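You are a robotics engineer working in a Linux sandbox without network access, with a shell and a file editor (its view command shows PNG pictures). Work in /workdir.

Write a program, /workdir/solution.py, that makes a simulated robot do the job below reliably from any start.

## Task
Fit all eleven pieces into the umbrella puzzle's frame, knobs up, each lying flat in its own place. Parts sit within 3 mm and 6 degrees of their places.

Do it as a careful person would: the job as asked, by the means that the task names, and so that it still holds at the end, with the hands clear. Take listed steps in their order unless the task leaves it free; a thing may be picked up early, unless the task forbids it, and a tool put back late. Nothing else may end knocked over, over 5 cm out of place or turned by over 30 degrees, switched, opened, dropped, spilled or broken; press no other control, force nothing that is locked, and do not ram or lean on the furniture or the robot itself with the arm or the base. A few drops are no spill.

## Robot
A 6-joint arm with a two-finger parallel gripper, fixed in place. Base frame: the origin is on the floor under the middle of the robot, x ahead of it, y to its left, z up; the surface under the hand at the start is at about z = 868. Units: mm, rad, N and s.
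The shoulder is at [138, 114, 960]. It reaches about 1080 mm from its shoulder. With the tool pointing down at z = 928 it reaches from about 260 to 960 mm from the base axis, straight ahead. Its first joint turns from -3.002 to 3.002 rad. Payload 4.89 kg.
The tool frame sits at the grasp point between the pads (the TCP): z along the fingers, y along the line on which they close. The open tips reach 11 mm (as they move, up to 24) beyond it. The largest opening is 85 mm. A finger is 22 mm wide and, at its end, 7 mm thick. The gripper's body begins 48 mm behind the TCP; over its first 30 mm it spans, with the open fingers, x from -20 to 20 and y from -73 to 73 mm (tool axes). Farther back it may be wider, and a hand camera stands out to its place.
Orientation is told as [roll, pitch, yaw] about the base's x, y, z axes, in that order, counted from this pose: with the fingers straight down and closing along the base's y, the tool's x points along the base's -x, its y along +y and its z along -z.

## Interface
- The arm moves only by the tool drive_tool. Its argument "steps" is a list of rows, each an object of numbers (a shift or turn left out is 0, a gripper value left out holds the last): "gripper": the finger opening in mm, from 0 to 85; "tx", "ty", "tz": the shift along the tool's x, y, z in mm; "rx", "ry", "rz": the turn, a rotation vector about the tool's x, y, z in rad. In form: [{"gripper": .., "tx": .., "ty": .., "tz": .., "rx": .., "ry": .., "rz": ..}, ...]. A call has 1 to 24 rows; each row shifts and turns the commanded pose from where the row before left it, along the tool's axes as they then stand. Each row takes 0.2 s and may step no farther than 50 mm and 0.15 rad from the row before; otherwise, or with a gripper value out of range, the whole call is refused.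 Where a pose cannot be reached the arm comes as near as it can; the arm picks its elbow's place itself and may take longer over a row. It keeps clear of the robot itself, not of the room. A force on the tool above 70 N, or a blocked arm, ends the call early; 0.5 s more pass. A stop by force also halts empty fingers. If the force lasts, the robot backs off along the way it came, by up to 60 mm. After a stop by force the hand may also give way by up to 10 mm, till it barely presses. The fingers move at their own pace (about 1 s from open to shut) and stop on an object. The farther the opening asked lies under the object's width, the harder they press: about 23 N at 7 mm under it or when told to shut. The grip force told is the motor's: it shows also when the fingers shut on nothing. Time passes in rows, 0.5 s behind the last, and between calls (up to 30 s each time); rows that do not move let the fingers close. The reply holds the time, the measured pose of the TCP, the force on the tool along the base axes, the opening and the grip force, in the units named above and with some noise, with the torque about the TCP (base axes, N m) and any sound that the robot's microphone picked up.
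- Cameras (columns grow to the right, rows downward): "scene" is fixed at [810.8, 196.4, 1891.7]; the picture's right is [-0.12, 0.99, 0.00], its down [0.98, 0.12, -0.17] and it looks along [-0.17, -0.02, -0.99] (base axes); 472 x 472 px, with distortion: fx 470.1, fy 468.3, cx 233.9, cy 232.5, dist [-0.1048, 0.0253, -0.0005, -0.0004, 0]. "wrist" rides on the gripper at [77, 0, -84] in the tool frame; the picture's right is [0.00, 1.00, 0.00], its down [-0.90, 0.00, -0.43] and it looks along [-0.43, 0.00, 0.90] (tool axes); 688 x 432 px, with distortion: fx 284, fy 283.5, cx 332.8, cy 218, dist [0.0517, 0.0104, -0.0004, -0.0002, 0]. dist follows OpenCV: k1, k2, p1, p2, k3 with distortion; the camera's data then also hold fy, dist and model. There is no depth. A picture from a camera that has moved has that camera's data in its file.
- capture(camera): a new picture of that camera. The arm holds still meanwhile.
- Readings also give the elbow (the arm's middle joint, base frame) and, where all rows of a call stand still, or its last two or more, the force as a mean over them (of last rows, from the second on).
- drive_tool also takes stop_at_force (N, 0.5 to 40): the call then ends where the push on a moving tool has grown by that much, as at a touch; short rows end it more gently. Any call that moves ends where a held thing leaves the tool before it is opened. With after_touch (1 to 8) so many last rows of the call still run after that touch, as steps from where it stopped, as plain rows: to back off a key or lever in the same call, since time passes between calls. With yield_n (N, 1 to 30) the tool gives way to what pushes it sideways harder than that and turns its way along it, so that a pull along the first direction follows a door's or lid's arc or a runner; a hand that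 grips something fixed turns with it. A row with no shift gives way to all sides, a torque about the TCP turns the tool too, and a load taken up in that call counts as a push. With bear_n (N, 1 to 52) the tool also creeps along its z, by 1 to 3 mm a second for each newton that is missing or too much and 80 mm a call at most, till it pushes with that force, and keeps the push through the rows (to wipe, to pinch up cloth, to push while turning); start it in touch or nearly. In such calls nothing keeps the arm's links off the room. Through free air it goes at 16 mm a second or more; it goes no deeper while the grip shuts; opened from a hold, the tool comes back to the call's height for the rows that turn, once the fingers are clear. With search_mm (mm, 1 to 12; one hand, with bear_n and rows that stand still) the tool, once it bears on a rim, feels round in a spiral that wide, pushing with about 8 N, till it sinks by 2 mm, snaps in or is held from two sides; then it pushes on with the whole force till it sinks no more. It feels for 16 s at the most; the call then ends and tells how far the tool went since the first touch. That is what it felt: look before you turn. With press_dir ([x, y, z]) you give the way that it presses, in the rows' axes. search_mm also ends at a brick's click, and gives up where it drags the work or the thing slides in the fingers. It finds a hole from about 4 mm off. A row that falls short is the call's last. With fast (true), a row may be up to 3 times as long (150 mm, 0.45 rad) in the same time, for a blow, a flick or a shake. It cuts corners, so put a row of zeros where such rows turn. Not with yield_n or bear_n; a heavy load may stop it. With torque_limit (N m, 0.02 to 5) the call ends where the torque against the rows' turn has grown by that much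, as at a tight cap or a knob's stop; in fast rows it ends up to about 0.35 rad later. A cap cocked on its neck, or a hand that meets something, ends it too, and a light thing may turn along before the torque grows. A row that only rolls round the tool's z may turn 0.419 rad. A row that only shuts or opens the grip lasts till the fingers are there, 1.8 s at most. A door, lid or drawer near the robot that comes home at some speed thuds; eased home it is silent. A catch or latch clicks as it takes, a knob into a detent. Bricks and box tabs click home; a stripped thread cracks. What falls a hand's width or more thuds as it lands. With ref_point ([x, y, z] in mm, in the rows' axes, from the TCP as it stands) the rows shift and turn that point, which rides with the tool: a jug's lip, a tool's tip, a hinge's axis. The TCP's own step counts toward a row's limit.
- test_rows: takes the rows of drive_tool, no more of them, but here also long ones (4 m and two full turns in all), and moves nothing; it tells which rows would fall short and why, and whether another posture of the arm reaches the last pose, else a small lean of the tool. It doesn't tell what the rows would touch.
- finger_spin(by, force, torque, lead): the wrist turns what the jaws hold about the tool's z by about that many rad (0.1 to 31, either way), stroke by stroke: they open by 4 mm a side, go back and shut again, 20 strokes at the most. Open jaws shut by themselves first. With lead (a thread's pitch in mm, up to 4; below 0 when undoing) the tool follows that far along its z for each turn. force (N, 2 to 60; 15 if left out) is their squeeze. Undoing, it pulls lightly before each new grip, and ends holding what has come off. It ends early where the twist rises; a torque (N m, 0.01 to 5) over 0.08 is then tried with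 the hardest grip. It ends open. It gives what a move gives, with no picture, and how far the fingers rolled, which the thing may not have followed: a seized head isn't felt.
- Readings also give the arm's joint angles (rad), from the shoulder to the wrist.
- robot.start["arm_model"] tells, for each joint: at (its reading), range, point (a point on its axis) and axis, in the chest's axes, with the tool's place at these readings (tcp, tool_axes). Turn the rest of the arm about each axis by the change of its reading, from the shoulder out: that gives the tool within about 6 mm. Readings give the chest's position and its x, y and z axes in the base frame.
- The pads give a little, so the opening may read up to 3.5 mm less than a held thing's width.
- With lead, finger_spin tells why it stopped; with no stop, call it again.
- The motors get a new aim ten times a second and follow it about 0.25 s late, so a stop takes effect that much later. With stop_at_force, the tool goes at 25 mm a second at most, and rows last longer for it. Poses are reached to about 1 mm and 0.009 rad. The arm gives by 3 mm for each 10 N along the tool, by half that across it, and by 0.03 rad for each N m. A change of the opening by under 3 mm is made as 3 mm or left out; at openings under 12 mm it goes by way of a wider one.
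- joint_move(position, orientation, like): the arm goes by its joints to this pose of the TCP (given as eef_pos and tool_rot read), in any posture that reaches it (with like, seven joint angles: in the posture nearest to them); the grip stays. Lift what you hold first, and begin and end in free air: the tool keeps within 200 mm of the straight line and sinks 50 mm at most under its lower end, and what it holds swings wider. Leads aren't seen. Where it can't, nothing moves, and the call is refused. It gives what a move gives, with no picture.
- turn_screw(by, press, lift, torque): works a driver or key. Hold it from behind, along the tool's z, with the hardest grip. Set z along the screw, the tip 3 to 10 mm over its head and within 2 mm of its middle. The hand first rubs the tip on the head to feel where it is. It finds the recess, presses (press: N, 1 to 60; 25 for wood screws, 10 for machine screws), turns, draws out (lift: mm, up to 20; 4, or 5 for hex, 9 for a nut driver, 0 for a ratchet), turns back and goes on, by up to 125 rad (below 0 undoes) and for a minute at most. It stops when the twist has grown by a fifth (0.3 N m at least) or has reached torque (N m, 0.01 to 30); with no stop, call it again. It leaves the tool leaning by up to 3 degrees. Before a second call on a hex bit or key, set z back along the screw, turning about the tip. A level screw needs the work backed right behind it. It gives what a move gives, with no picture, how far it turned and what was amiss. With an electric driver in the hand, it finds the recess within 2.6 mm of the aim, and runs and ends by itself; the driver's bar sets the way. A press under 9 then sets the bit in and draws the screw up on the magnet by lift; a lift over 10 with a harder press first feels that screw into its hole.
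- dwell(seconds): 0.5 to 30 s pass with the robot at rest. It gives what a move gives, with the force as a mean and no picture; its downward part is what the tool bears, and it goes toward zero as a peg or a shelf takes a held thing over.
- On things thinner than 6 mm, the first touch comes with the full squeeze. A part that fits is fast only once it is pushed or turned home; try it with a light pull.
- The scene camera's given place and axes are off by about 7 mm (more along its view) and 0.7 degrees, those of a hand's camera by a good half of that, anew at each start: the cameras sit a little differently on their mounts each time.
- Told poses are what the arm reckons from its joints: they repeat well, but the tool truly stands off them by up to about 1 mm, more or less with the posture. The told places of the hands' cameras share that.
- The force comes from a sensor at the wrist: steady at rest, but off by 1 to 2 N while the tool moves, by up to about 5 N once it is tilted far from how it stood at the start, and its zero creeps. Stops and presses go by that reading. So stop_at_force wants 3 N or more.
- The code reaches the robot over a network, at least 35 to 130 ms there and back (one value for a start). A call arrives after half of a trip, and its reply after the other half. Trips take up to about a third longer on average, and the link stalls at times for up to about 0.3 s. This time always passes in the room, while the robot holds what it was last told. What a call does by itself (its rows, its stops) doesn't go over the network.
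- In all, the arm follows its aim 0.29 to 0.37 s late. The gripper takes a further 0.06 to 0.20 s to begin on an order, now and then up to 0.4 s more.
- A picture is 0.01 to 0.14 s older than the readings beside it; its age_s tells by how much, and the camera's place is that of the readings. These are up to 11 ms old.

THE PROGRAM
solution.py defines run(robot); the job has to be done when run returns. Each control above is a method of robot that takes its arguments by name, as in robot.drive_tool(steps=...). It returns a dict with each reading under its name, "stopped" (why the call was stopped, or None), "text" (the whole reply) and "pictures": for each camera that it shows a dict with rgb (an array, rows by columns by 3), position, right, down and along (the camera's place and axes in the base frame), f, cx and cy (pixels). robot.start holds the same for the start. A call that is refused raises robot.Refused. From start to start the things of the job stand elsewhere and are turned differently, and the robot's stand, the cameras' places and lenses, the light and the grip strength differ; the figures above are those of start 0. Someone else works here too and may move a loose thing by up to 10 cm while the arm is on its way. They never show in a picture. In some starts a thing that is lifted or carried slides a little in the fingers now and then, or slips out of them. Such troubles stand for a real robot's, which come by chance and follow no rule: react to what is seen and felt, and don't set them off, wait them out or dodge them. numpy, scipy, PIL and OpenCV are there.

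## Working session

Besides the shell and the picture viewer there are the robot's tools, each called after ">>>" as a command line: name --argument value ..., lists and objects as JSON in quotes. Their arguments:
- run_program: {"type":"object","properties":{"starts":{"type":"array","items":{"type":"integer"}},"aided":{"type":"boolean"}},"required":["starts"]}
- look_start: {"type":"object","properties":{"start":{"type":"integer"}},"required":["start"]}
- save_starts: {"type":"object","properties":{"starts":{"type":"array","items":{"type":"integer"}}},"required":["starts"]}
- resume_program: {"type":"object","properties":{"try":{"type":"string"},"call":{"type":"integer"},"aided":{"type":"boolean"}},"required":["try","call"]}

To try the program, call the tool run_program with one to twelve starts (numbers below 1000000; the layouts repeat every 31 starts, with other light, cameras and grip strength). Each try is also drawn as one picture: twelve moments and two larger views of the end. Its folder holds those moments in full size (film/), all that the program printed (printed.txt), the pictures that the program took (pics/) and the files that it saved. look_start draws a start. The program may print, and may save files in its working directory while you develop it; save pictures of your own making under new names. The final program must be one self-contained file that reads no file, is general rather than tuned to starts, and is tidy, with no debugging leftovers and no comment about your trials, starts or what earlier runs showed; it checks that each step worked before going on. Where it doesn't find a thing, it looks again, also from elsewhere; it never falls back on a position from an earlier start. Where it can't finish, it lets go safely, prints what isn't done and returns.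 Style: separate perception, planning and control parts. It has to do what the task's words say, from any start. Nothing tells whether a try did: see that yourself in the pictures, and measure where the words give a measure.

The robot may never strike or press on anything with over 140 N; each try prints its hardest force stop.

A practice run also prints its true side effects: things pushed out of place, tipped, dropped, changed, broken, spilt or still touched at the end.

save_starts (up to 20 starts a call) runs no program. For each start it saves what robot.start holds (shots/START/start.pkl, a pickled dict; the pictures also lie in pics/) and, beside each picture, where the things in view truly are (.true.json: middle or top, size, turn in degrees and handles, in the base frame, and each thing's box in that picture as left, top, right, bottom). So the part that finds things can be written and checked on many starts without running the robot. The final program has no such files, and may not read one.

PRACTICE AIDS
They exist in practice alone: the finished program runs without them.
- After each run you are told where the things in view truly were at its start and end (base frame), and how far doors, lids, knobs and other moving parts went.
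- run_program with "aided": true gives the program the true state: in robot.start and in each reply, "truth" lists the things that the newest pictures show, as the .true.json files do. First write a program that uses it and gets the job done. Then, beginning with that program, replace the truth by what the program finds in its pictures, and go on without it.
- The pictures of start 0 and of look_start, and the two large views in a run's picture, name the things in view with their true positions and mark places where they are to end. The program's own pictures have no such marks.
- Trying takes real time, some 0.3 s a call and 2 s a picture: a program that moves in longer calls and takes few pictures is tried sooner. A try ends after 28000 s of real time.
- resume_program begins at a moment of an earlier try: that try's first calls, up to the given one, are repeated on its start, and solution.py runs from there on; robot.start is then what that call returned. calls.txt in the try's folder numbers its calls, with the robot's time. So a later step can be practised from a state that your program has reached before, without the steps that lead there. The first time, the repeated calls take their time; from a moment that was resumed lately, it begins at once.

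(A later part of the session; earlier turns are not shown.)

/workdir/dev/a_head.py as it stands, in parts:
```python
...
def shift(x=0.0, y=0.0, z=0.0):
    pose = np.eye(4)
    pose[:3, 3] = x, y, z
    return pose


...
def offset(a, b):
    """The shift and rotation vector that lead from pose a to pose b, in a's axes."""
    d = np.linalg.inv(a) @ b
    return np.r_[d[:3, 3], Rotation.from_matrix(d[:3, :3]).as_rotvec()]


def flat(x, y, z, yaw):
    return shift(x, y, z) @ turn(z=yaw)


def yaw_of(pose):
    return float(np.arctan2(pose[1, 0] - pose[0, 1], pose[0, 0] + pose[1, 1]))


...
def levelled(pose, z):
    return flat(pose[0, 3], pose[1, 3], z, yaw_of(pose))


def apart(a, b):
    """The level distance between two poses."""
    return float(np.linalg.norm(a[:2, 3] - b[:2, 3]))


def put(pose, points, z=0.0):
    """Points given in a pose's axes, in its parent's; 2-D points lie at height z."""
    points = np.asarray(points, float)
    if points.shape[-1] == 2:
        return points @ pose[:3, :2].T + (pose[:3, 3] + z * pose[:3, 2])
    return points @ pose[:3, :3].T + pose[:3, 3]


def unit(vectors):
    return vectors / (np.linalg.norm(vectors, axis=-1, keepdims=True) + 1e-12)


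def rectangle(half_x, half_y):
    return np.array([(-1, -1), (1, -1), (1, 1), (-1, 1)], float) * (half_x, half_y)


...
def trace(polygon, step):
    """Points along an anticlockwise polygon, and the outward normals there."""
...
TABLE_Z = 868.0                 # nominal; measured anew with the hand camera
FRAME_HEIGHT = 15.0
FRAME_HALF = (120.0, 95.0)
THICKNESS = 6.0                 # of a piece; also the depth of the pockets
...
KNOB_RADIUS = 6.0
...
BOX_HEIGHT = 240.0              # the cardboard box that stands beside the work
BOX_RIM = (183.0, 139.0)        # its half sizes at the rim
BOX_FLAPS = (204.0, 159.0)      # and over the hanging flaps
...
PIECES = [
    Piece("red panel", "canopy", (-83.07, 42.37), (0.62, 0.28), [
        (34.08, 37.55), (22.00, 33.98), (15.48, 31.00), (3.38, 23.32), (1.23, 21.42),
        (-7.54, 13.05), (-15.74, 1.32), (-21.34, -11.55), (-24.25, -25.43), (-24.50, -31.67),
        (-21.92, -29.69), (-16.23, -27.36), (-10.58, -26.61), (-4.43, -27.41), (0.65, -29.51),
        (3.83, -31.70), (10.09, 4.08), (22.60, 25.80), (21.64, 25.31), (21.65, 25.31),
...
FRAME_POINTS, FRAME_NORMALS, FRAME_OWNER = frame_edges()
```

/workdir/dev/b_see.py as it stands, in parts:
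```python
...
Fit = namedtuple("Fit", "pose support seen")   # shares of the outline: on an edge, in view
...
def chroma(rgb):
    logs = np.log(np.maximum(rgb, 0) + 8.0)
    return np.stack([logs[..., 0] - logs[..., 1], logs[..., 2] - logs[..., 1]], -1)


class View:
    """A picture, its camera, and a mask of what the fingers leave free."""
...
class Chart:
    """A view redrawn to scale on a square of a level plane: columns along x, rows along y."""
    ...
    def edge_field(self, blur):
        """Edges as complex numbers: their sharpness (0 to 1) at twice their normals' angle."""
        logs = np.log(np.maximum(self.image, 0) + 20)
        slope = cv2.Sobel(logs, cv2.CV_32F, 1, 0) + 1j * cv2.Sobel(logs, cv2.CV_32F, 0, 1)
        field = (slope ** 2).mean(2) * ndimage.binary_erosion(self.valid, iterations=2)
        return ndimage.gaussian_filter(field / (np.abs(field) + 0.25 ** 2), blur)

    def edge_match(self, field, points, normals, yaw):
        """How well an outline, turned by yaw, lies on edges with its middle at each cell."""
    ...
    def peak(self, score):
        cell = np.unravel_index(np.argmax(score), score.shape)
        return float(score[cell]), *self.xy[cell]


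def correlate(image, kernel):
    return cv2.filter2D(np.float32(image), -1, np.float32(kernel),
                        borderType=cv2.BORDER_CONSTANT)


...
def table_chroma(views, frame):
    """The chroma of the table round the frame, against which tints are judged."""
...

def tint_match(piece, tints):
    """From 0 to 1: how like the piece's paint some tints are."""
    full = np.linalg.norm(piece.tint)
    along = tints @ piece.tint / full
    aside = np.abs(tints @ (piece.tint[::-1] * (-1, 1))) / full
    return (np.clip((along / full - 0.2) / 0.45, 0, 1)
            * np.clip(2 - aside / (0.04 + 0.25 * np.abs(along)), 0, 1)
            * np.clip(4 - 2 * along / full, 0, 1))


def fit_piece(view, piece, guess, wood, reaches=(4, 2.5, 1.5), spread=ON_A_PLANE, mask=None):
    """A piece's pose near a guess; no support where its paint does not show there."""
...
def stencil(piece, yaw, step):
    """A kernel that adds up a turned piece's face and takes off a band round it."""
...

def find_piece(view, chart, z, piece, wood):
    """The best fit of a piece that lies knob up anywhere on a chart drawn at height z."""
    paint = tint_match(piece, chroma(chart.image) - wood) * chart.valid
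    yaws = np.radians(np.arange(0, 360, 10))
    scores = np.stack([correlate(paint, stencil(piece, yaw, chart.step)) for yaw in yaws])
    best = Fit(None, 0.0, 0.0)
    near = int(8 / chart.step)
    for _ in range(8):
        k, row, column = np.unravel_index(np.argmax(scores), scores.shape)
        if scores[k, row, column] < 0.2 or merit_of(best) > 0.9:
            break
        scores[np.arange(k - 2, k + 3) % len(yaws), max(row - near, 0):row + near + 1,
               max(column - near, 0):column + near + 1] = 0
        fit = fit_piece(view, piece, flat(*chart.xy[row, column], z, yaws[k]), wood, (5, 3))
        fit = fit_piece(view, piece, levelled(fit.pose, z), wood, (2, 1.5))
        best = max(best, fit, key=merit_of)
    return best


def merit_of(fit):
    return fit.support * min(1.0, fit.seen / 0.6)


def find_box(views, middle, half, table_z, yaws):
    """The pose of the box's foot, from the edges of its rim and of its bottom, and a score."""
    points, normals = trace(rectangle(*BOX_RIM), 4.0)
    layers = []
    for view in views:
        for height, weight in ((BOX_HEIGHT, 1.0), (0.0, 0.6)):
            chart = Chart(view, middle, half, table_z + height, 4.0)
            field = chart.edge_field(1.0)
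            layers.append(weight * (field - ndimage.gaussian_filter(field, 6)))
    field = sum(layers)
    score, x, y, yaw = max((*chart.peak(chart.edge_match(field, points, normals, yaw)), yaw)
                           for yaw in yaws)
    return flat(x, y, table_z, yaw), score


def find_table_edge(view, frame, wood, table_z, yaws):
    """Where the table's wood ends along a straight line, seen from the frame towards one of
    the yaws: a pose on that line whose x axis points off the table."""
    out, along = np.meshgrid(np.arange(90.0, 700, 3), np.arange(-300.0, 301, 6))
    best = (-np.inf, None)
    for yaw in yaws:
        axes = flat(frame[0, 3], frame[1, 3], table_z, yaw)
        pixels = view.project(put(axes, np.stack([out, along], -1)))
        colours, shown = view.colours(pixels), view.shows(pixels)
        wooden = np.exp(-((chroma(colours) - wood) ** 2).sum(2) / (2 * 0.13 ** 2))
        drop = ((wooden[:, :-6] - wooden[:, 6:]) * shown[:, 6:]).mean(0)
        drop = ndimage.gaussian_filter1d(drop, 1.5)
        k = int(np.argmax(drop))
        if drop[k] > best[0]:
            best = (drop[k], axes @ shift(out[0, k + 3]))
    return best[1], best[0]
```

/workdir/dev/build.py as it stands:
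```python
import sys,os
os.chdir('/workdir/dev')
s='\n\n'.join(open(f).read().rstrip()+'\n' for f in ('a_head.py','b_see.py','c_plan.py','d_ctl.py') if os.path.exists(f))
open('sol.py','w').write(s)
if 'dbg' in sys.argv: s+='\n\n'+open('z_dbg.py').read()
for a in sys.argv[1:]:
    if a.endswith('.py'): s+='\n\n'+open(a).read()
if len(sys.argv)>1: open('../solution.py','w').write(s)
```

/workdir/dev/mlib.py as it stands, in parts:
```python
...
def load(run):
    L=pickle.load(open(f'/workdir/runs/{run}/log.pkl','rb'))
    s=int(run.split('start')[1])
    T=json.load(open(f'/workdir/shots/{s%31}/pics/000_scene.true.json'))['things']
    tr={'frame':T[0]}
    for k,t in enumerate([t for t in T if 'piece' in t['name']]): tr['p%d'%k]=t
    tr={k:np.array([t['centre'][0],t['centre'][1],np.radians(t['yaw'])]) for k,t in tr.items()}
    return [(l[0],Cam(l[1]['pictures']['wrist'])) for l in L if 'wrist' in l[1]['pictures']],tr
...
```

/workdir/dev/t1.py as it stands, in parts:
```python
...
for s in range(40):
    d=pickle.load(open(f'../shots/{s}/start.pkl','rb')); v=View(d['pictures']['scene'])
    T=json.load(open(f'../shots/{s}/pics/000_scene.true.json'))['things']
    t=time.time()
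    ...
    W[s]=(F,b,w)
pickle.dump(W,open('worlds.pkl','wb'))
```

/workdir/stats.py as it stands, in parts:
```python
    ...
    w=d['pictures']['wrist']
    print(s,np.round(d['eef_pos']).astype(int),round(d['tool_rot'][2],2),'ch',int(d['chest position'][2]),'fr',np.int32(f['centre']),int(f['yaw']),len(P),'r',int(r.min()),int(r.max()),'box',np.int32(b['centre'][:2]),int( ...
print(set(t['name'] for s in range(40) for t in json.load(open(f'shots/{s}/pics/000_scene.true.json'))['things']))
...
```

```bash
cd /workdir/dev; python3 - <<'E'
s=open('b_see.py').read()
i=s.index('def find_piece(');j=s.index('def merit_of')
s=s[:i]+'''def sightings(chart, z, piece, wood, count, any_yaw=False):
    """Yield the likeliest poses of a piece on a chart drawn at height z, by paint and shape."""
    paint = tint_match(piece, chroma(chart.image) - wood) * chart.valid
    if paint.sum() * chart.step ** 2 < 30:
        return
    yaws = np.radians(np.arange(0, 360, 10))
    scores = np.stack([correlate(paint, stencil(piece, yaw, chart.step)) for yaw in yaws])
    near, turns = (int(45 / chart.step), 18) if any_yaw else (int(8 / chart.step), 2)
    for _ in range(count):
        k, row, column = np.unravel_index(np.argmax(scores), scores.shape)
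        if scores[k, row, column] < 0.15:
            return
        scores[np.arange(k - turns, k + turns + 1) % len(yaws),
               max(row - near, 0):row + near + 1, max(column - near, 0):column + near + 1] = 0
        yield flat(*chart.xy[row, column], z, yaws[k])


def find_piece(view, chart, z, piece, wood):
    """The best fit of a piece that lies knob up anywhere on a chart drawn at height z."""
    best = Fit(None, 0.0, 0.0)
    for guess in sightings(chart, z, piece, wood, 8):
        fit = fit_piece(view, piece, guess, wood, (5, 3))
        fit = fit_piece(view, piece, levelled(fit.pose, z), wood, (2, 1.5))
        best = max(best, fit, key=merit_of)
        if merit_of(best) > 0.93:
            break
    return best


'''+s[j:]
i=s.index('def find_box(');j=s.index('def find_table_edge')
s=s[:i]+'''def find_box(views, woods, frame, back):
    """The pose of the box's foot and a score. Its rim and bottom lie on edges, no table shows
    within them, and it stands between the table's edges and off the frame."""
    points, normals = trace(rectangle(*BOX_RIM), 4.0)
    field, bare = 0, 0
    for view, wood in zip(views, woods):
        for height, weight in ((BOX_HEIGHT, 1.0), (0.0, 0.4)):
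            chart = Chart(view, frame[:2, 3], 900, back[2, 3] + height, 4.0)
            edges = chart.edge_field(1.0)
            field = field + weight * (edges - ndimage.gaussian_filter(edges, 6))
            bare = bare + 0.25 * wood_match(chart.image, wood) * chart.valid
    depth = -put(np.linalg.inv(back), chart.xy)[..., 0]
    room = ((depth > BOX_RIM[1] - 20) & (depth < TABLE_DEPTH - 100)
            & (np.linalg.norm(chart.xy - frame[:2, 3], axis=2) > BOX_RIM[1] + FRAME_HALF[0]))
    handicap = np.where(room, ndimage.uniform_filter(bare, int(200 / chart.step)), np.inf)
    score, x, y, yaw = max(
        (*chart.peak(chart.edge_match(field, points, normals, yaw) - handicap), yaw)
        for yaw in np.radians(np.arange(0, 180, 1.5)))
    return flat(x, y, back[2, 3], yaw), score


'''+s[j:]
s=s.replace("np.exp(-((chroma(colours) - wood) ** 2).sum(2) / (2 * 0.13 ** 2))","wood_match(colours, wood)")
s=s.replace('def tint_match(','''def wood_match(rgb, wood):
    """From 0 to 1: how like the table's wood some colours are."""
    return np.exp(-((chroma(rgb) - wood) ** 2).sum(-1) / (2 * 0.12 ** 2))


def tint_match(''')
open('b_see.py','w').write(s)
s=open('a_head.py').read()
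s=s.replace("FRAME_HEIGHT = 15.0","TABLE_DEPTH = 600.0             # from its front edge to the wall\nFRAME_HEIGHT = 15.0")
open('a_head.py','w').write(s)
E
cat > c_plan.py <<'E'
# ================================================================== planning
#
# The hand is planned in stances (x, y, z, heading, lean): the place of the point between the
# pads that meets the knob, a turn about the vertical, and a lean about the level line on which
# the fingers close. A lean above zero brings the hand camera over the fingertips.

GRIP_DEPTH = 17.0               # from the TCP to the point that meets the knob
TIP_DEPTH = 24.2                # from the TCP to the ends of the nearly shut fingers
FINGER_HALF_WIDTH = 11.0
WIDE, NARROW = 26.0, 18.0       # openings: round a loose knob, and among others
CAMERA_PLACE = np.array([77.0, 0.0, -84.0])
PLUMB_LEAN = 0.27               # at this lean the camera sees straight down past the fingers
BEST_LEAN = 0.42
CARRY_HEIGHT = 66.0             # of a stance over the table: a held piece clears all knobs
HAND_BALLS = np.array([         # x, y, z and radius of balls that cover hand and camera
    (0, -22, -10, 20), (0, 22, -10, 20), (0, -42, -45, 28), (0, 42, -45, 28), (0, 0, -75, 45),
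    (0, 0, -115, 45), (0, 0, -155, 45), (0, 0, -200, 45), (0, 0, -260, 50),
    (82, 0, -92, 28), (-45, 0, -105, 28)], float)
POSTURES = np.array(list(itertools.product(np.radians(np.arange(-180, 180, 5)),
                                           np.arange(-0.42, 0.78, 0.07))))

Grasp = namedtuple("Grasp", "heading lean cost")    # the heading counts from the piece's yaw


class Setback(Exception):
    """A step did not work out."""


def wrap(angle):
    return (angle + np.pi) % (2 * np.pi) - np.pi


def tool_at(stances):
    stances = np.asarray(stances, float)
    heading, lean = stances[..., 3], stances[..., 4]
    y = np.stack([-np.sin(heading), np.cos(heading), 0 * heading], -1)
    z = -np.stack([np.cos(heading) * np.sin(lean), np.sin(heading) * np.sin(lean),
                   np.cos(lean)], -1)
    tools = np.zeros(stances.shape[:-1] + (4, 4))
    tools[..., :3, :] = np.stack([np.cross(y, z), y, z, stances[..., :3] - GRIP_DEPTH * z], -1)
    tools[..., 3, 3] = 1
    return tools


def stance_of(tool):
    heading = np.arctan2(-tool[0, 1], tool[1, 1])
    lean = np.arctan2(-tool[:2, 2] @ (np.cos(heading), np.sin(heading)), -tool[2, 2])
    return np.r_[put(tool, (0, 0, GRIP_DEPTH)), heading, lean]


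def at_height(stances, z):
    stances = np.array(stances, float)
    stances[..., 2] = z
    return stances


def grip_stance(pose, heading, lean):
    """The stance that holds an upright knob with the fingertips just clear of the piece."""
    height = 2.5 + (TIP_DEPTH - GRIP_DEPTH) * np.cos(lean) + FINGER_HALF_WIDTH * abs(np.sin(lean))
    point = pose[:3, 3] + np.multiply.outer(height, pose[:3, 2])
    return np.concatenate([point, np.stack([heading + yaw_of(pose), lean], -1)], -1)


def finger_gap(points, opening):
    """The distance of points, given in the tool's axes, from the fingers."""
    x, y, z = np.abs(points[..., 0]), np.abs(points[..., 1]) - opening / 2, points[..., 2]
    thickness = np.interp(TIP_DEPTH - z, [0, 8, 36, 60], [8, 15, 16, 34])
    sides = np.stack([x - FINGER_HALF_WIDTH, np.maximum(-y, y - thickness), z - TIP_DEPTH], -1)
    return np.linalg.norm(np.maximum(sides, 0), axis=-1)


def in_tool_axes(tools, points):
    return np.einsum("npi,nij->npj", points[None] - tools[:, None, :3, 3], tools[:, :3, :3])


def knob_gap(stances, knobs, opening):
    """For each stance, the least distance between the fingers and the knobs at some poses."""
    if not knobs:
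        return np.full(len(stances), np.inf)
    axes = np.vstack([put(pose, [(0, 0, z) for z in (4, 10, 15, 17.5)]) for pose in knobs])
    return finger_gap(in_tool_axes(tool_at(stances), axes), opening).min(1) - KNOB_RADIUS


def blindness(piece, headings, leans):
    """For each grasp, how poorly the outline that the fingers leave in sight fixes a piece."""
    local = in_tool_axes(tool_at(grip_stance(np.eye(4), headings, leans)),
                         put(np.eye(4), piece.points))
    seen = np.all([finger_gap(local + share * (CAMERA_PLACE - local), 2 * KNOB_RADIUS) > 1.5
                   for share in np.arange(0.04, 0.5, 0.04)], 0)
    (x, y), (nx, ny) = piece.points.T, piece.normals.T
    slopes = np.stack([nx, ny, (x * ny - y * nx) / piece.radius], 1)
    information = np.einsum("np,pi,pj->nij", seen, slopes, slopes) + 0.05 * np.eye(3)
    return np.sqrt(np.trace(np.linalg.inv(information), axis1=1, axis2=2))


class Arm:
    """The arm's measures, and its elbow-up posture for poses of the tool."""

    def __init__(self, start):
        model = start["arm_model"]
        point, axis = np.array(model["point"]), np.array(model["axis"])
        self.foot = np.array(start["chest position"]) + point[0]
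        self.upper = np.linalg.norm(np.cross(point[3] - point[1], axis[1]))
        self.fore = np.linalg.norm(np.cross(point[4] - point[3], axis[1]))
        self.fore_aside, self.wrist_aside = (point[4:6] - point[0]) @ axis[1]
        self.link = abs((point[6] - point[5]) @ axis[5])
        self.hand = (np.array(model["tcp"]) - point[5]) @ axis[6]
        self.roll_limit = min(np.abs(model["range"][6]))

    def posture(self, tools):
        """The joints' places from elbow to hand, the hand's roll, and the slack (in mm or
        hundredths of a rad) that is left to the nearest limit."""
        x, z = tools[:, :3, 0], tools[:, :3, 2]
        wrist = tools[:, :3, 3] - self.hand * z - self.foot
        radius = np.maximum(np.hypot(wrist[:, 0], wrist[:, 1]), abs(self.wrist_aside))
        pan = np.arctan2(wrist[:, 1], wrist[:, 0]) - np.arcsin(self.wrist_aside / radius)
        ahead = np.stack([np.cos(pan), np.sin(pan), 0 * pan], 1)
        aside = np.cross((0, 0, 1), ahead)
        link = unit(np.cross(z, aside))
        knuckle = wrist - self.link * link
        out, up = (knuckle * ahead).sum(1), knuckle[:, 2]
        span = np.hypot(out, up)
        spread = (self.upper ** 2 + span ** 2 - self.fore ** 2) / (2 * self.upper * span)
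        rise = np.arctan2(up, out) + np.arccos(np.clip(spread, -1, 1))
        elbow = (self.upper * (np.cos(rise)[:, None] * ahead + np.outer(np.sin(rise), (0, 0, 1)))
                 + self.fore_aside * aside)
        roll = np.arctan2(-(x * np.cross(z, link)).sum(1), -(x * link).sum(1))
        slack = np.min([self.upper + self.fore - 5 - span, out - 190,
                        100 * (self.roll_limit - 0.04 - np.abs(roll)),
                        100 * (0.88 - np.abs((z * aside).sum(1)))], 0)
        chain = [elbow, knuckle + (self.fore_aside - self.wrist_aside) * aside, knuckle, wrist]
        return np.stack(chain, 1) + self.foot, roll, slack


class Planner:
    """Chooses stances and routes that the arm reaches clear of wall, box and table."""

    def __init__(self, arm, back):
        self.arm = arm
        self.back = back            # on the table's back edge, x towards the wall
        self.box = None             # until it is found, the box may stand anywhere

    @property
    def table_z(self):
        return self.back[2, 3]

    @property
    def carry_z(self):
        return self.table_z + CARRY_HEIGHT

    def box_gap(self, points):
        above = points[..., 2] - self.table_z - BOX_HEIGHT
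        if self.box is None:
            return above
        beside = np.abs(put(np.linalg.inv(self.box), points)[..., :2]) - BOX_FLAPS
        return np.hypot(np.linalg.norm(np.maximum(beside, 0), axis=-1), np.maximum(above, 0))

    def check(self, stances):
        """For each stance the margin, below zero where it is ruled out, and the hand's roll."""
        tools = tool_at(stances)
        chain, roll, slack = self.arm.posture(tools)
        hand = np.einsum("nij,bj->nbi", tools[:, :3, :3], HAND_BALLS[:, :3]) + tools[:, None, :3, 3]
        links = [chain[:, k] + share * (chain[:, k + 1] - chain[:, k]) for k, shares in
                 enumerate([(0.6, 0.7, 0.8, 0.9), (-0.15, 0.2, 0.5, 0.8), (-0.2, 0.2, 0.6, 1)])
                 for share in shares]
        balls = np.concatenate([hand, np.stack(links, 1)], 1)
        radii = np.r_[HAND_BALLS[:, 3], [46] * len(links)]
        wall = -put(np.linalg.inv(self.back), balls)[..., 0]
        room = (np.minimum(wall, self.box_gap(balls)) - radii).min(1) - 8
        over_table = (balls[:, 2:, 2] - radii[2:]).min(1) - self.table_z - 12
        return np.min([slack, room, 3 * over_table], 0), roll

    def strain(self, stances):
        """A cost for working at stances and rising from them; endless where that cannot be."""
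        low, roll = self.check(stances)
        high, high_roll = self.check(at_height(stances, np.maximum(stances[:, 2], self.carry_z)))
        margin = np.where(np.abs(roll - high_roll) < 1, np.minimum(low, high), -1)
        return np.where(margin > 2, 1.5 * np.exp(-np.maximum(margin, 0) / 8), np.inf)

    def grip_strain(self, pose, knobs, postures=POSTURES):
        stances = grip_stance(pose, *postures.T)
        gap = knob_gap(stances, knobs, NARROW)
        return self.strain(stances) + np.where(gap > 0.8, 1.5 * np.exp(-gap / 2), np.inf)

    def seat_cost(self, piece, seat, knobs):
        """For each of the postures, the cost of holding a piece so at its seat."""
        headings, leans = POSTURES.T
        return (self.grip_strain(seat, knobs) + blindness(piece, headings, leans)
                + 4 * (leans - BEST_LEAN) ** 2)

    def transfer(self, piece, pose, seat, knobs):
        """The best grasp from a pose to the seat, and the least cost that any pose allows."""
        at_seat = self.seat_cost(piece, seat, knobs)
        cost = at_seat + self.grip_strain(pose, knobs)
        best = np.argmin(cost)
        return Grasp(*POSTURES[best], cost[best]), at_seat.min()

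    def free_spots(self, piece, frame, taken):
        """Places on the table with room for a piece, the handiest first."""
        depth, along = np.meshgrid(np.arange(90, TABLE_DEPTH - piece.radius - 15, 20),
                                   np.arange(-320, 321, 20))
        spots = put(self.back, np.stack([-depth.ravel(), along.ravel()], 1), THICKNESS)
        beside = np.abs(put(np.linalg.inv(frame), spots)[:, :2]) - FRAME_HALF
        gaps = [np.linalg.norm(np.maximum(beside, 0), axis=1), self.box_gap(spots) - 50]
        gaps += [np.linalg.norm(spots[:, :2] - xy, axis=1) - radius for xy, radius in taken]
        gap = np.min(gaps, 0) - piece.radius
        reach = np.linalg.norm(spots[:, :2] - self.arm.foot[:2], axis=1)
        cost = (np.maximum(np.abs(reach - 620) - 80, 0) + np.maximum(280 - gaps[1], 0)
                + 0.5 * gaps[0] + 3 * np.maximum(35 - gap, 0))
        return [spots[k] for k in np.argsort(cost) if gap[k] > 12]

    def staging(self, piece, pose, seat, knobs, spot):
        """A grasp, and a pose at a spot from which a fresh grasp takes the piece to its seat."""
        first = self.grip_strain(pose, knobs) + (POSTURES[:, 1] - BEST_LEAN) ** 2
        last = self.seat_cost(piece, seat, knobs)
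        options = []
        for swing in np.radians(np.arange(-180, 180, 20)):
            rest = flat(*spot, yaw_of(pose) + swing)
            there = self.grip_strain(rest, knobs)
            best = np.argmin(first + there)
            cost = first[best] + there[best] + (there + last).min() + 0.02 * abs(swing)
            options.append((Grasp(*POSTURES[best], cost), rest))
        return min(options, key=lambda option: option[0].cost)

    def viewpoint(self, target, distance, heading, lean=PLUMB_LEAN, firmness=0.1):
        """A stance, near the given heading and lean, that shows a target clear of the fingers."""
        postures = np.array(list(itertools.product(np.radians(np.arange(-180, 180, 10)),
                                                   np.arange(-0.5, 1.11, 0.07))))
        stances = np.c_[np.zeros((len(postures), 3)), postures + (heading, 0)]
        sighted = CAMERA_PLACE + distance * np.array([-np.sin(PLUMB_LEAN), 0, np.cos(PLUMB_LEAN)])
        stances[:, :3] = target - (tool_at(stances) @ np.r_[sighted, 1])[:, :3]
        stances[:, 2] = np.maximum(stances[:, 2], self.carry_z)
        cost = (self.strain(stances) + firmness * np.abs(postures[:, 0])
                + np.abs(postures[:, 1] - lean))
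        if not np.isfinite(cost.min()):
            raise Setback("no stance shows that place")
        return stances[np.argmin(cost)]

    def route(self, start, goal):
        """Closely spaced stances from one stance to another, by way of a third if need be."""
        least = min(self.check(np.array([start, goal]))[0].min() - 1, 0)
        for corners in self.route_options(start, goal):
            path = np.vstack([np.linspace(a, b, 2 + int(max(
                np.linalg.norm((b - a)[:3]) / 32, np.linalg.norm((b - a)[3:]) / 0.13)))[1:]
                for a, b in zip(corners, corners[1:])])
            margin, roll = self.check(np.vstack([start, path]))
            if margin.min() >= least and np.abs(np.diff(roll)).max() < 1:
                return path
        raise Setback("no clear route")

    def route_options(self, start, goal):
        swing = wrap(goal[3] - start[3])
        goals = [np.r_[goal[:3], start[3] + way, goal[4]]
                 for way in (swing, swing - np.copysign(2 * np.pi, swing))]
        yield from ([start, end] for end in goals)
        middle = (start + goal)[:2] / 2
        bearing = np.arctan2(*(middle - self.arm.foot[:2])[::-1])
        hubs = [self.arm.foot[:2] + reach * np.array([np.cos(angle), np.sin(angle)])
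                for reach in (480, 560, 640, 720, 800)
                for angle in bearing + np.arange(-0.6, 0.61, 0.15)]
        hubs.sort(key=lambda xy: np.linalg.norm(xy - start[:2]) + np.linalg.norm(xy - goal[:2]))
        top = max(start[2], goal[2])
        for z, hub, end in itertools.product((top, top + 120, top + 260), hubs, goals):
            yield [start, np.r_[hub, z, (start[3:] + end[3:]) / 2], end]
            yield [start, np.r_[hub, z, start[3:]], np.r_[hub, z, end[3:]], end]


def best_seat(piece, neighbours):
    """The pose in the frame's axes with the most play for a piece, and that play, given the
    poses of the pieces that lie in its pocket already."""
    points, normals = [], []
    for index, other in enumerate(PIECES):
        if other.pocket == piece.pocket:
            points.append(FRAME_POINTS[FRAME_OWNER == index])
            normals.append(FRAME_NORMALS[FRAME_OWNER == index])
            if other is not piece:
                pose = neighbours.get(other, other.seat)
                spare = 0 if other in neighbours else 0.15
                points.append(put(pose, other.points + spare * other.normals)[:, :2])
                normals.append(other.normals @ pose[:2, :2].T)
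    points, normals = np.vstack(points), np.vstack(normals)
    nearest = cKDTree(points).query(piece.points + piece.seat[:2, 3])[1]
    facing = (normals[nearest] * piece.normals).sum(1) < -0.98
    nearest = nearest[facing]

    def pose_at(v):
        return piece.seat @ flat(v[0], v[1], 0, v[2] / piece.radius)

    def gaps(v):
        own = put(pose_at(v), piece.points[facing])[:, :2]
        return ((own - points[nearest]) * normals[nearest]).sum(1)

    found = optimize.minimize(lambda v: np.logaddexp.reduce(-gaps(v) / 0.08), np.zeros(3)).x
    return pose_at(found), gaps(found).min()


def work_order(frame, foot):
    """Shared pockets first, each from its far end, so that the hand leans over empty seats."""
    order = []
    for _, group in itertools.groupby(PIECES, lambda piece: piece.pocket):
        group = list(group)
        first, last = (apart(frame @ piece.seat, shift(*foot)) for piece in (group[0], group[-1]))
        order += group if first > last else group[::-1]
    return order
E
cat > t2.py <<'E'
from sol import *
import pickle,json,time
np.set_printoptions(suppress=True,linewidth=200)
W=pickle.load(open('worlds.pkl','rb'))
def truth(T):
    F=flat(*T[0]['centre'][:2],883,np.radians(T[0]['yaw']))
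    return F,[flat(*t['centre'][:2],874,np.radians(t['yaw']))@shift(*-(p.outline.min(0)+p.outline.max(0))/2) for p,t in zip(PIECES,[t for t in T if 'piece' in t['name']])]
for p in PIECES:
    s,g=best_seat(p,{}); print(p.name,offset(p.seat,s).round(3),round(g,2))
for s in range(40):
    d=pickle.load(open(f'../shots/{s}/start.pkl','rb'))
    F,P=truth(json.load(open(f'../shots/{s}/pics/000_scene.true.json'))['things'])
    v=View(d['pictures']['scene']); wood=table_chroma([v],F); ch=Chart(v,F[:2,3],600,874,3.0)
    rk=''
    for p,q in zip(PIECES,P):
        c=[apart(g,q)<35 for g in sightings(ch,874,p,wood,5,True)]
        rk+=str(c.index(True)) if any(c) else 'X'
    pl=Planner(Arm(d),W[s][2]); pl.box=W[s][2]@flat(-272,-560,0,np.pi/2)
    out=[];done=[];t=time.time()
    for p in work_order(F,pl.arm.foot) if s<31 else []:
        g,b=pl.transfer(p,P[PIECES.index(p)],F@p.seat,[F@q.seat for q in done]); done.append(p)
        out.append('%.1f/%.1f'%(g.cost,b))
    print(s,rk,' '.join(out),'%.0fs'%(time.time()-t))
E
python3 build.py; python3 t2.py
```

```text
red panel [-0.029 -0.02   0.     0.     0.     0.001] 0.5
orange panel [-0.054 -0.052  0.     0.     0.     0.001] 0.43
yellow panel [ 0.043 -0.055  0.     0.     0.    -0.001] 0.43
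green panel [ 0.005 -0.03   0.     0.     0.    -0.   ] 0.47
purple panel [ 0.03  -0.021  0.     0.     0.    -0.001] 0.5
handle [-0.     0.003  0.     0.     0.    -0.   ] 0.57
white cloud [-0.029 -0.004  0.     0.     0.    -0.   ] 0.52
grey cloud [ 0.035 -0.     0.     0.     0.    -0.   ] 0.53
large raindrop [-0.    -0.003  0.     0.     0.    -0.   ] 0.57
medium raindrop [-0.003  0.     0.     0.     0.    -0.   ] 0.57
small raindrop [-0.001  0.003  0.     0.     0.    -0.   ] 0.56
0 01000000000 0.3/0.3 0.4/0.4 0.4/0.4 0.4/0.4 0.4/0.4 0.4/0.3 0.3/0.3 0.4/0.4 0.6/0.6 0.7/0.7 1.1/0.9 2s
1 00000000001 0.6/0.3 1.0/0.4 1.2/0.4 0.5/0.4 0.5/0.5 0.5/0.3 0.3/0.3 0.4/0.4 0.8/0.6 0.7/0.7 0.9/0.9 2s
2 00000010000 0.4/0.3 0.4/0.4 0.8/0.4 0.4/0.4 0.5/0.4 0.7/0.3 0.3/0.3 0.7/0.4 0.6/0.6 0.9/0.7 1.7/0.9 2s
3 01000000002 0.3/0.3 0.5/0.5 0.5/0.4 0.7/0.4 0.5/0.5 0.3/0.3 0.4/0.4 0.4/0.4 0.8/0.7 0.7/0.7 1.0/0.9 2s
4 00000010001 0.4/0.3 0.4/0.4 0.8/0.4 0.4/0.4 0.4/0.4 0.5/0.3 0.3/0.3 0.4/0.4 0.5/0.5 0.7/0.7 0.9/0.9 2s
5 00000010000 0.3/0.3 0.5/0.5 0.4/0.4 0.4/0.4 0.8/0.5 0.3/0.3 0.4/0.4 0.4/0.4 2.9/0.5 0.7/0.7 0.9/0.9 2s
6 00000000002 0.3/0.3 0.6/0.4 0.4/0.4 0.4/0.4 0.4/0.4 0.3/0.3 0.3/0.3 0.6/0.4 0.6/0.5 0.7/0.7 0.9/0.9 2s
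7 00000000002 0.4/0.3 inf/0.4 0.4/0.4 0.5/0.5 0.6/0.6 0.4/0.3 0.3/0.3 0.4/0.4 0.7/0.7 2.2/0.8 5.0/0.9 2s
8 00000000002 0.3/0.3 0.4/0.4 0.4/0.4 0.4/0.4 0.5/0.4 0.3/0.3 0.3/0.3 0.4/0.4 0.6/0.6 0.7/0.7 1.2/0.9 2s
9 00000010002 0.3/0.3 0.5/0.5 0.4/0.4 0.4/0.4 0.7/0.5 0.3/0.3 0.4/0.4 0.4/0.4 0.7/0.5 0.8/0.7 1.7/0.9 2s
10 0X000000000 0.3/0.3 1.0/0.4 0.5/0.4 0.4/0.4 0.4/0.4 0.4/0.3 0.4/0.4 0.3/0.3 0.6/0.6 0.7/0.7 1.0/0.9 2s
11 00000000000 0.4/0.3 0.5/0.4 0.4/0.4 0.5/0.4 1.6/0.5 0.4/0.3 0.4/0.4 0.3/0.3 0.6/0.6 0.9/0.7 0.9/0.9 2s
12 00000000002 0.3/0.3 1.2/0.6 0.8/0.5 0.4/0.4 0.4/0.4 0.3/0.3 0.3/0.3 0.4/0.4 0.5/0.5 0.9/0.7 0.9/0.9 2s
13 00000000000 0.5/0.3 0.4/0.4 0.4/0.4 0.4/0.4 0.6/0.4 0.3/0.3 0.3/0.3 0.5/0.4 0.5/0.5 0.9/0.7 0.9/0.9 2s
14 0000000X000 0.5/0.3 inf/0.4 0.4/0.4 0.6/0.5 0.6/0.6 0.3/0.3 0.3/0.3 0.4/0.4 0.6/0.6 0.8/0.8 1.2/0.9 2s
15 00000000002 0.3/0.3 0.6/0.5 0.4/0.4 0.5/0.5 0.5/0.5 0.3/0.3 0.4/0.3 0.7/0.4 0.5/0.5 0.7/0.7 0.9/0.9 2s
16 00000000000 0.3/0.3 0.4/0.4 0.4/0.4 0.4/0.4 0.4/0.4 0.3/0.3 0.4/0.4 0.4/0.3 0.5/0.5 0.7/0.7 0.9/0.9 2s
17 00000010001 0.3/0.3 0.7/0.6 0.5/0.5 0.4/0.4 0.4/0.4 0.3/0.3 0.4/0.3 0.4/0.4 0.5/0.5 0.7/0.7 1.1/1.0 2s
18 01000000004 0.3/0.3 0.5/0.5 0.5/0.4 0.4/0.4 1.3/0.4 0.4/0.3 0.7/0.4 0.3/0.3 0.7/0.6 0.7/0.7 0.9/0.9 2s
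19 02000001000 0.3/0.3 0.4/0.4 0.4/0.4 0.4/0.4 0.5/0.4 0.4/0.3 0.3/0.3 0.4/0.4 0.5/0.5 0.7/0.7 1.5/0.9 2s
20 03000000002 0.4/0.3 0.5/0.4 0.4/0.4 0.5/0.4 0.4/0.4 0.3/0.3 0.3/0.3 0.4/0.4 0.6/0.6 0.7/0.7 1.0/0.9 2s
21 01000000000 0.3/0.3 0.7/0.4 0.4/0.4 0.4/0.4 0.4/0.4 0.3/0.3 0.3/0.3 0.4/0.4 0.6/0.6 0.7/0.7 1.0/0.9 2s
22 00000010002 0.6/0.3 1.8/0.4 0.4/0.4 0.5/0.5 0.6/0.6 0.4/0.3 0.3/0.3 0.4/0.4 0.6/0.6 0.7/0.7 1.6/0.9 2s
23 01000000000 0.5/0.3 0.5/0.4 0.5/0.4 0.4/0.4 0.4/0.4 0.4/0.3 0.4/0.3 0.4/0.4 0.6/0.6 0.7/0.7 0.9/0.9 3s
24 00000000002 0.3/0.3 0.7/0.7 0.5/0.5 0.4/0.4 0.4/0.4 0.3/0.3 0.3/0.3 0.4/0.4 1.7/0.5 0.9/0.7 0.9/0.9 2s
25 00000001000 0.4/0.3 0.4/0.4 0.4/0.4 0.4/0.4 0.4/0.4 0.3/0.3 0.4/0.3 0.4/0.4 0.6/0.6 0.7/0.7 0.9/0.9 2s
26 010000X0000 0.4/0.3 0.5/0.4 0.4/0.4 0.4/0.4 0.4/0.4 0.3/0.3 0.4/0.4 0.3/0.3 0.6/0.6 0.7/0.7 0.9/0.9 2s
27 00000030000 0.3/0.3 0.5/0.5 0.5/0.4 0.4/0.4 0.5/0.4 0.3/0.3 0.4/0.4 0.4/0.4 0.6/0.6 0.7/0.7 2.1/0.9 2s
28 01000010002 0.7/0.3 0.5/0.4 0.4/0.4 0.4/0.4 0.4/0.4 0.3/0.3 0.3/0.3 0.4/0.4 0.6/0.6 0.8/0.7 0.9/0.9 2s
29 00000010000 0.3/0.3 0.5/0.4 0.4/0.4 0.4/0.4 0.4/0.4 0.3/0.3 0.4/0.4 0.4/0.3 0.7/0.5 0.8/0.7 1.0/0.9 2s
30 00000010000 0.3/0.3 inf/0.5 0.8/0.4 0.5/0.5 0.9/0.6 0.3/0.3 0.3/0.3 0.4/0.4 0.5/0.5 0.8/0.8 1.7/1.2 3s
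31 01000000000  0s
32 00000010000  0s
33 00000010000  0s
34 01000010001  0s
35 00000000000  0s
36 00000010002  0s
37 01000010004  0s
38 00000010000  0s
39 01000011002  0s
```

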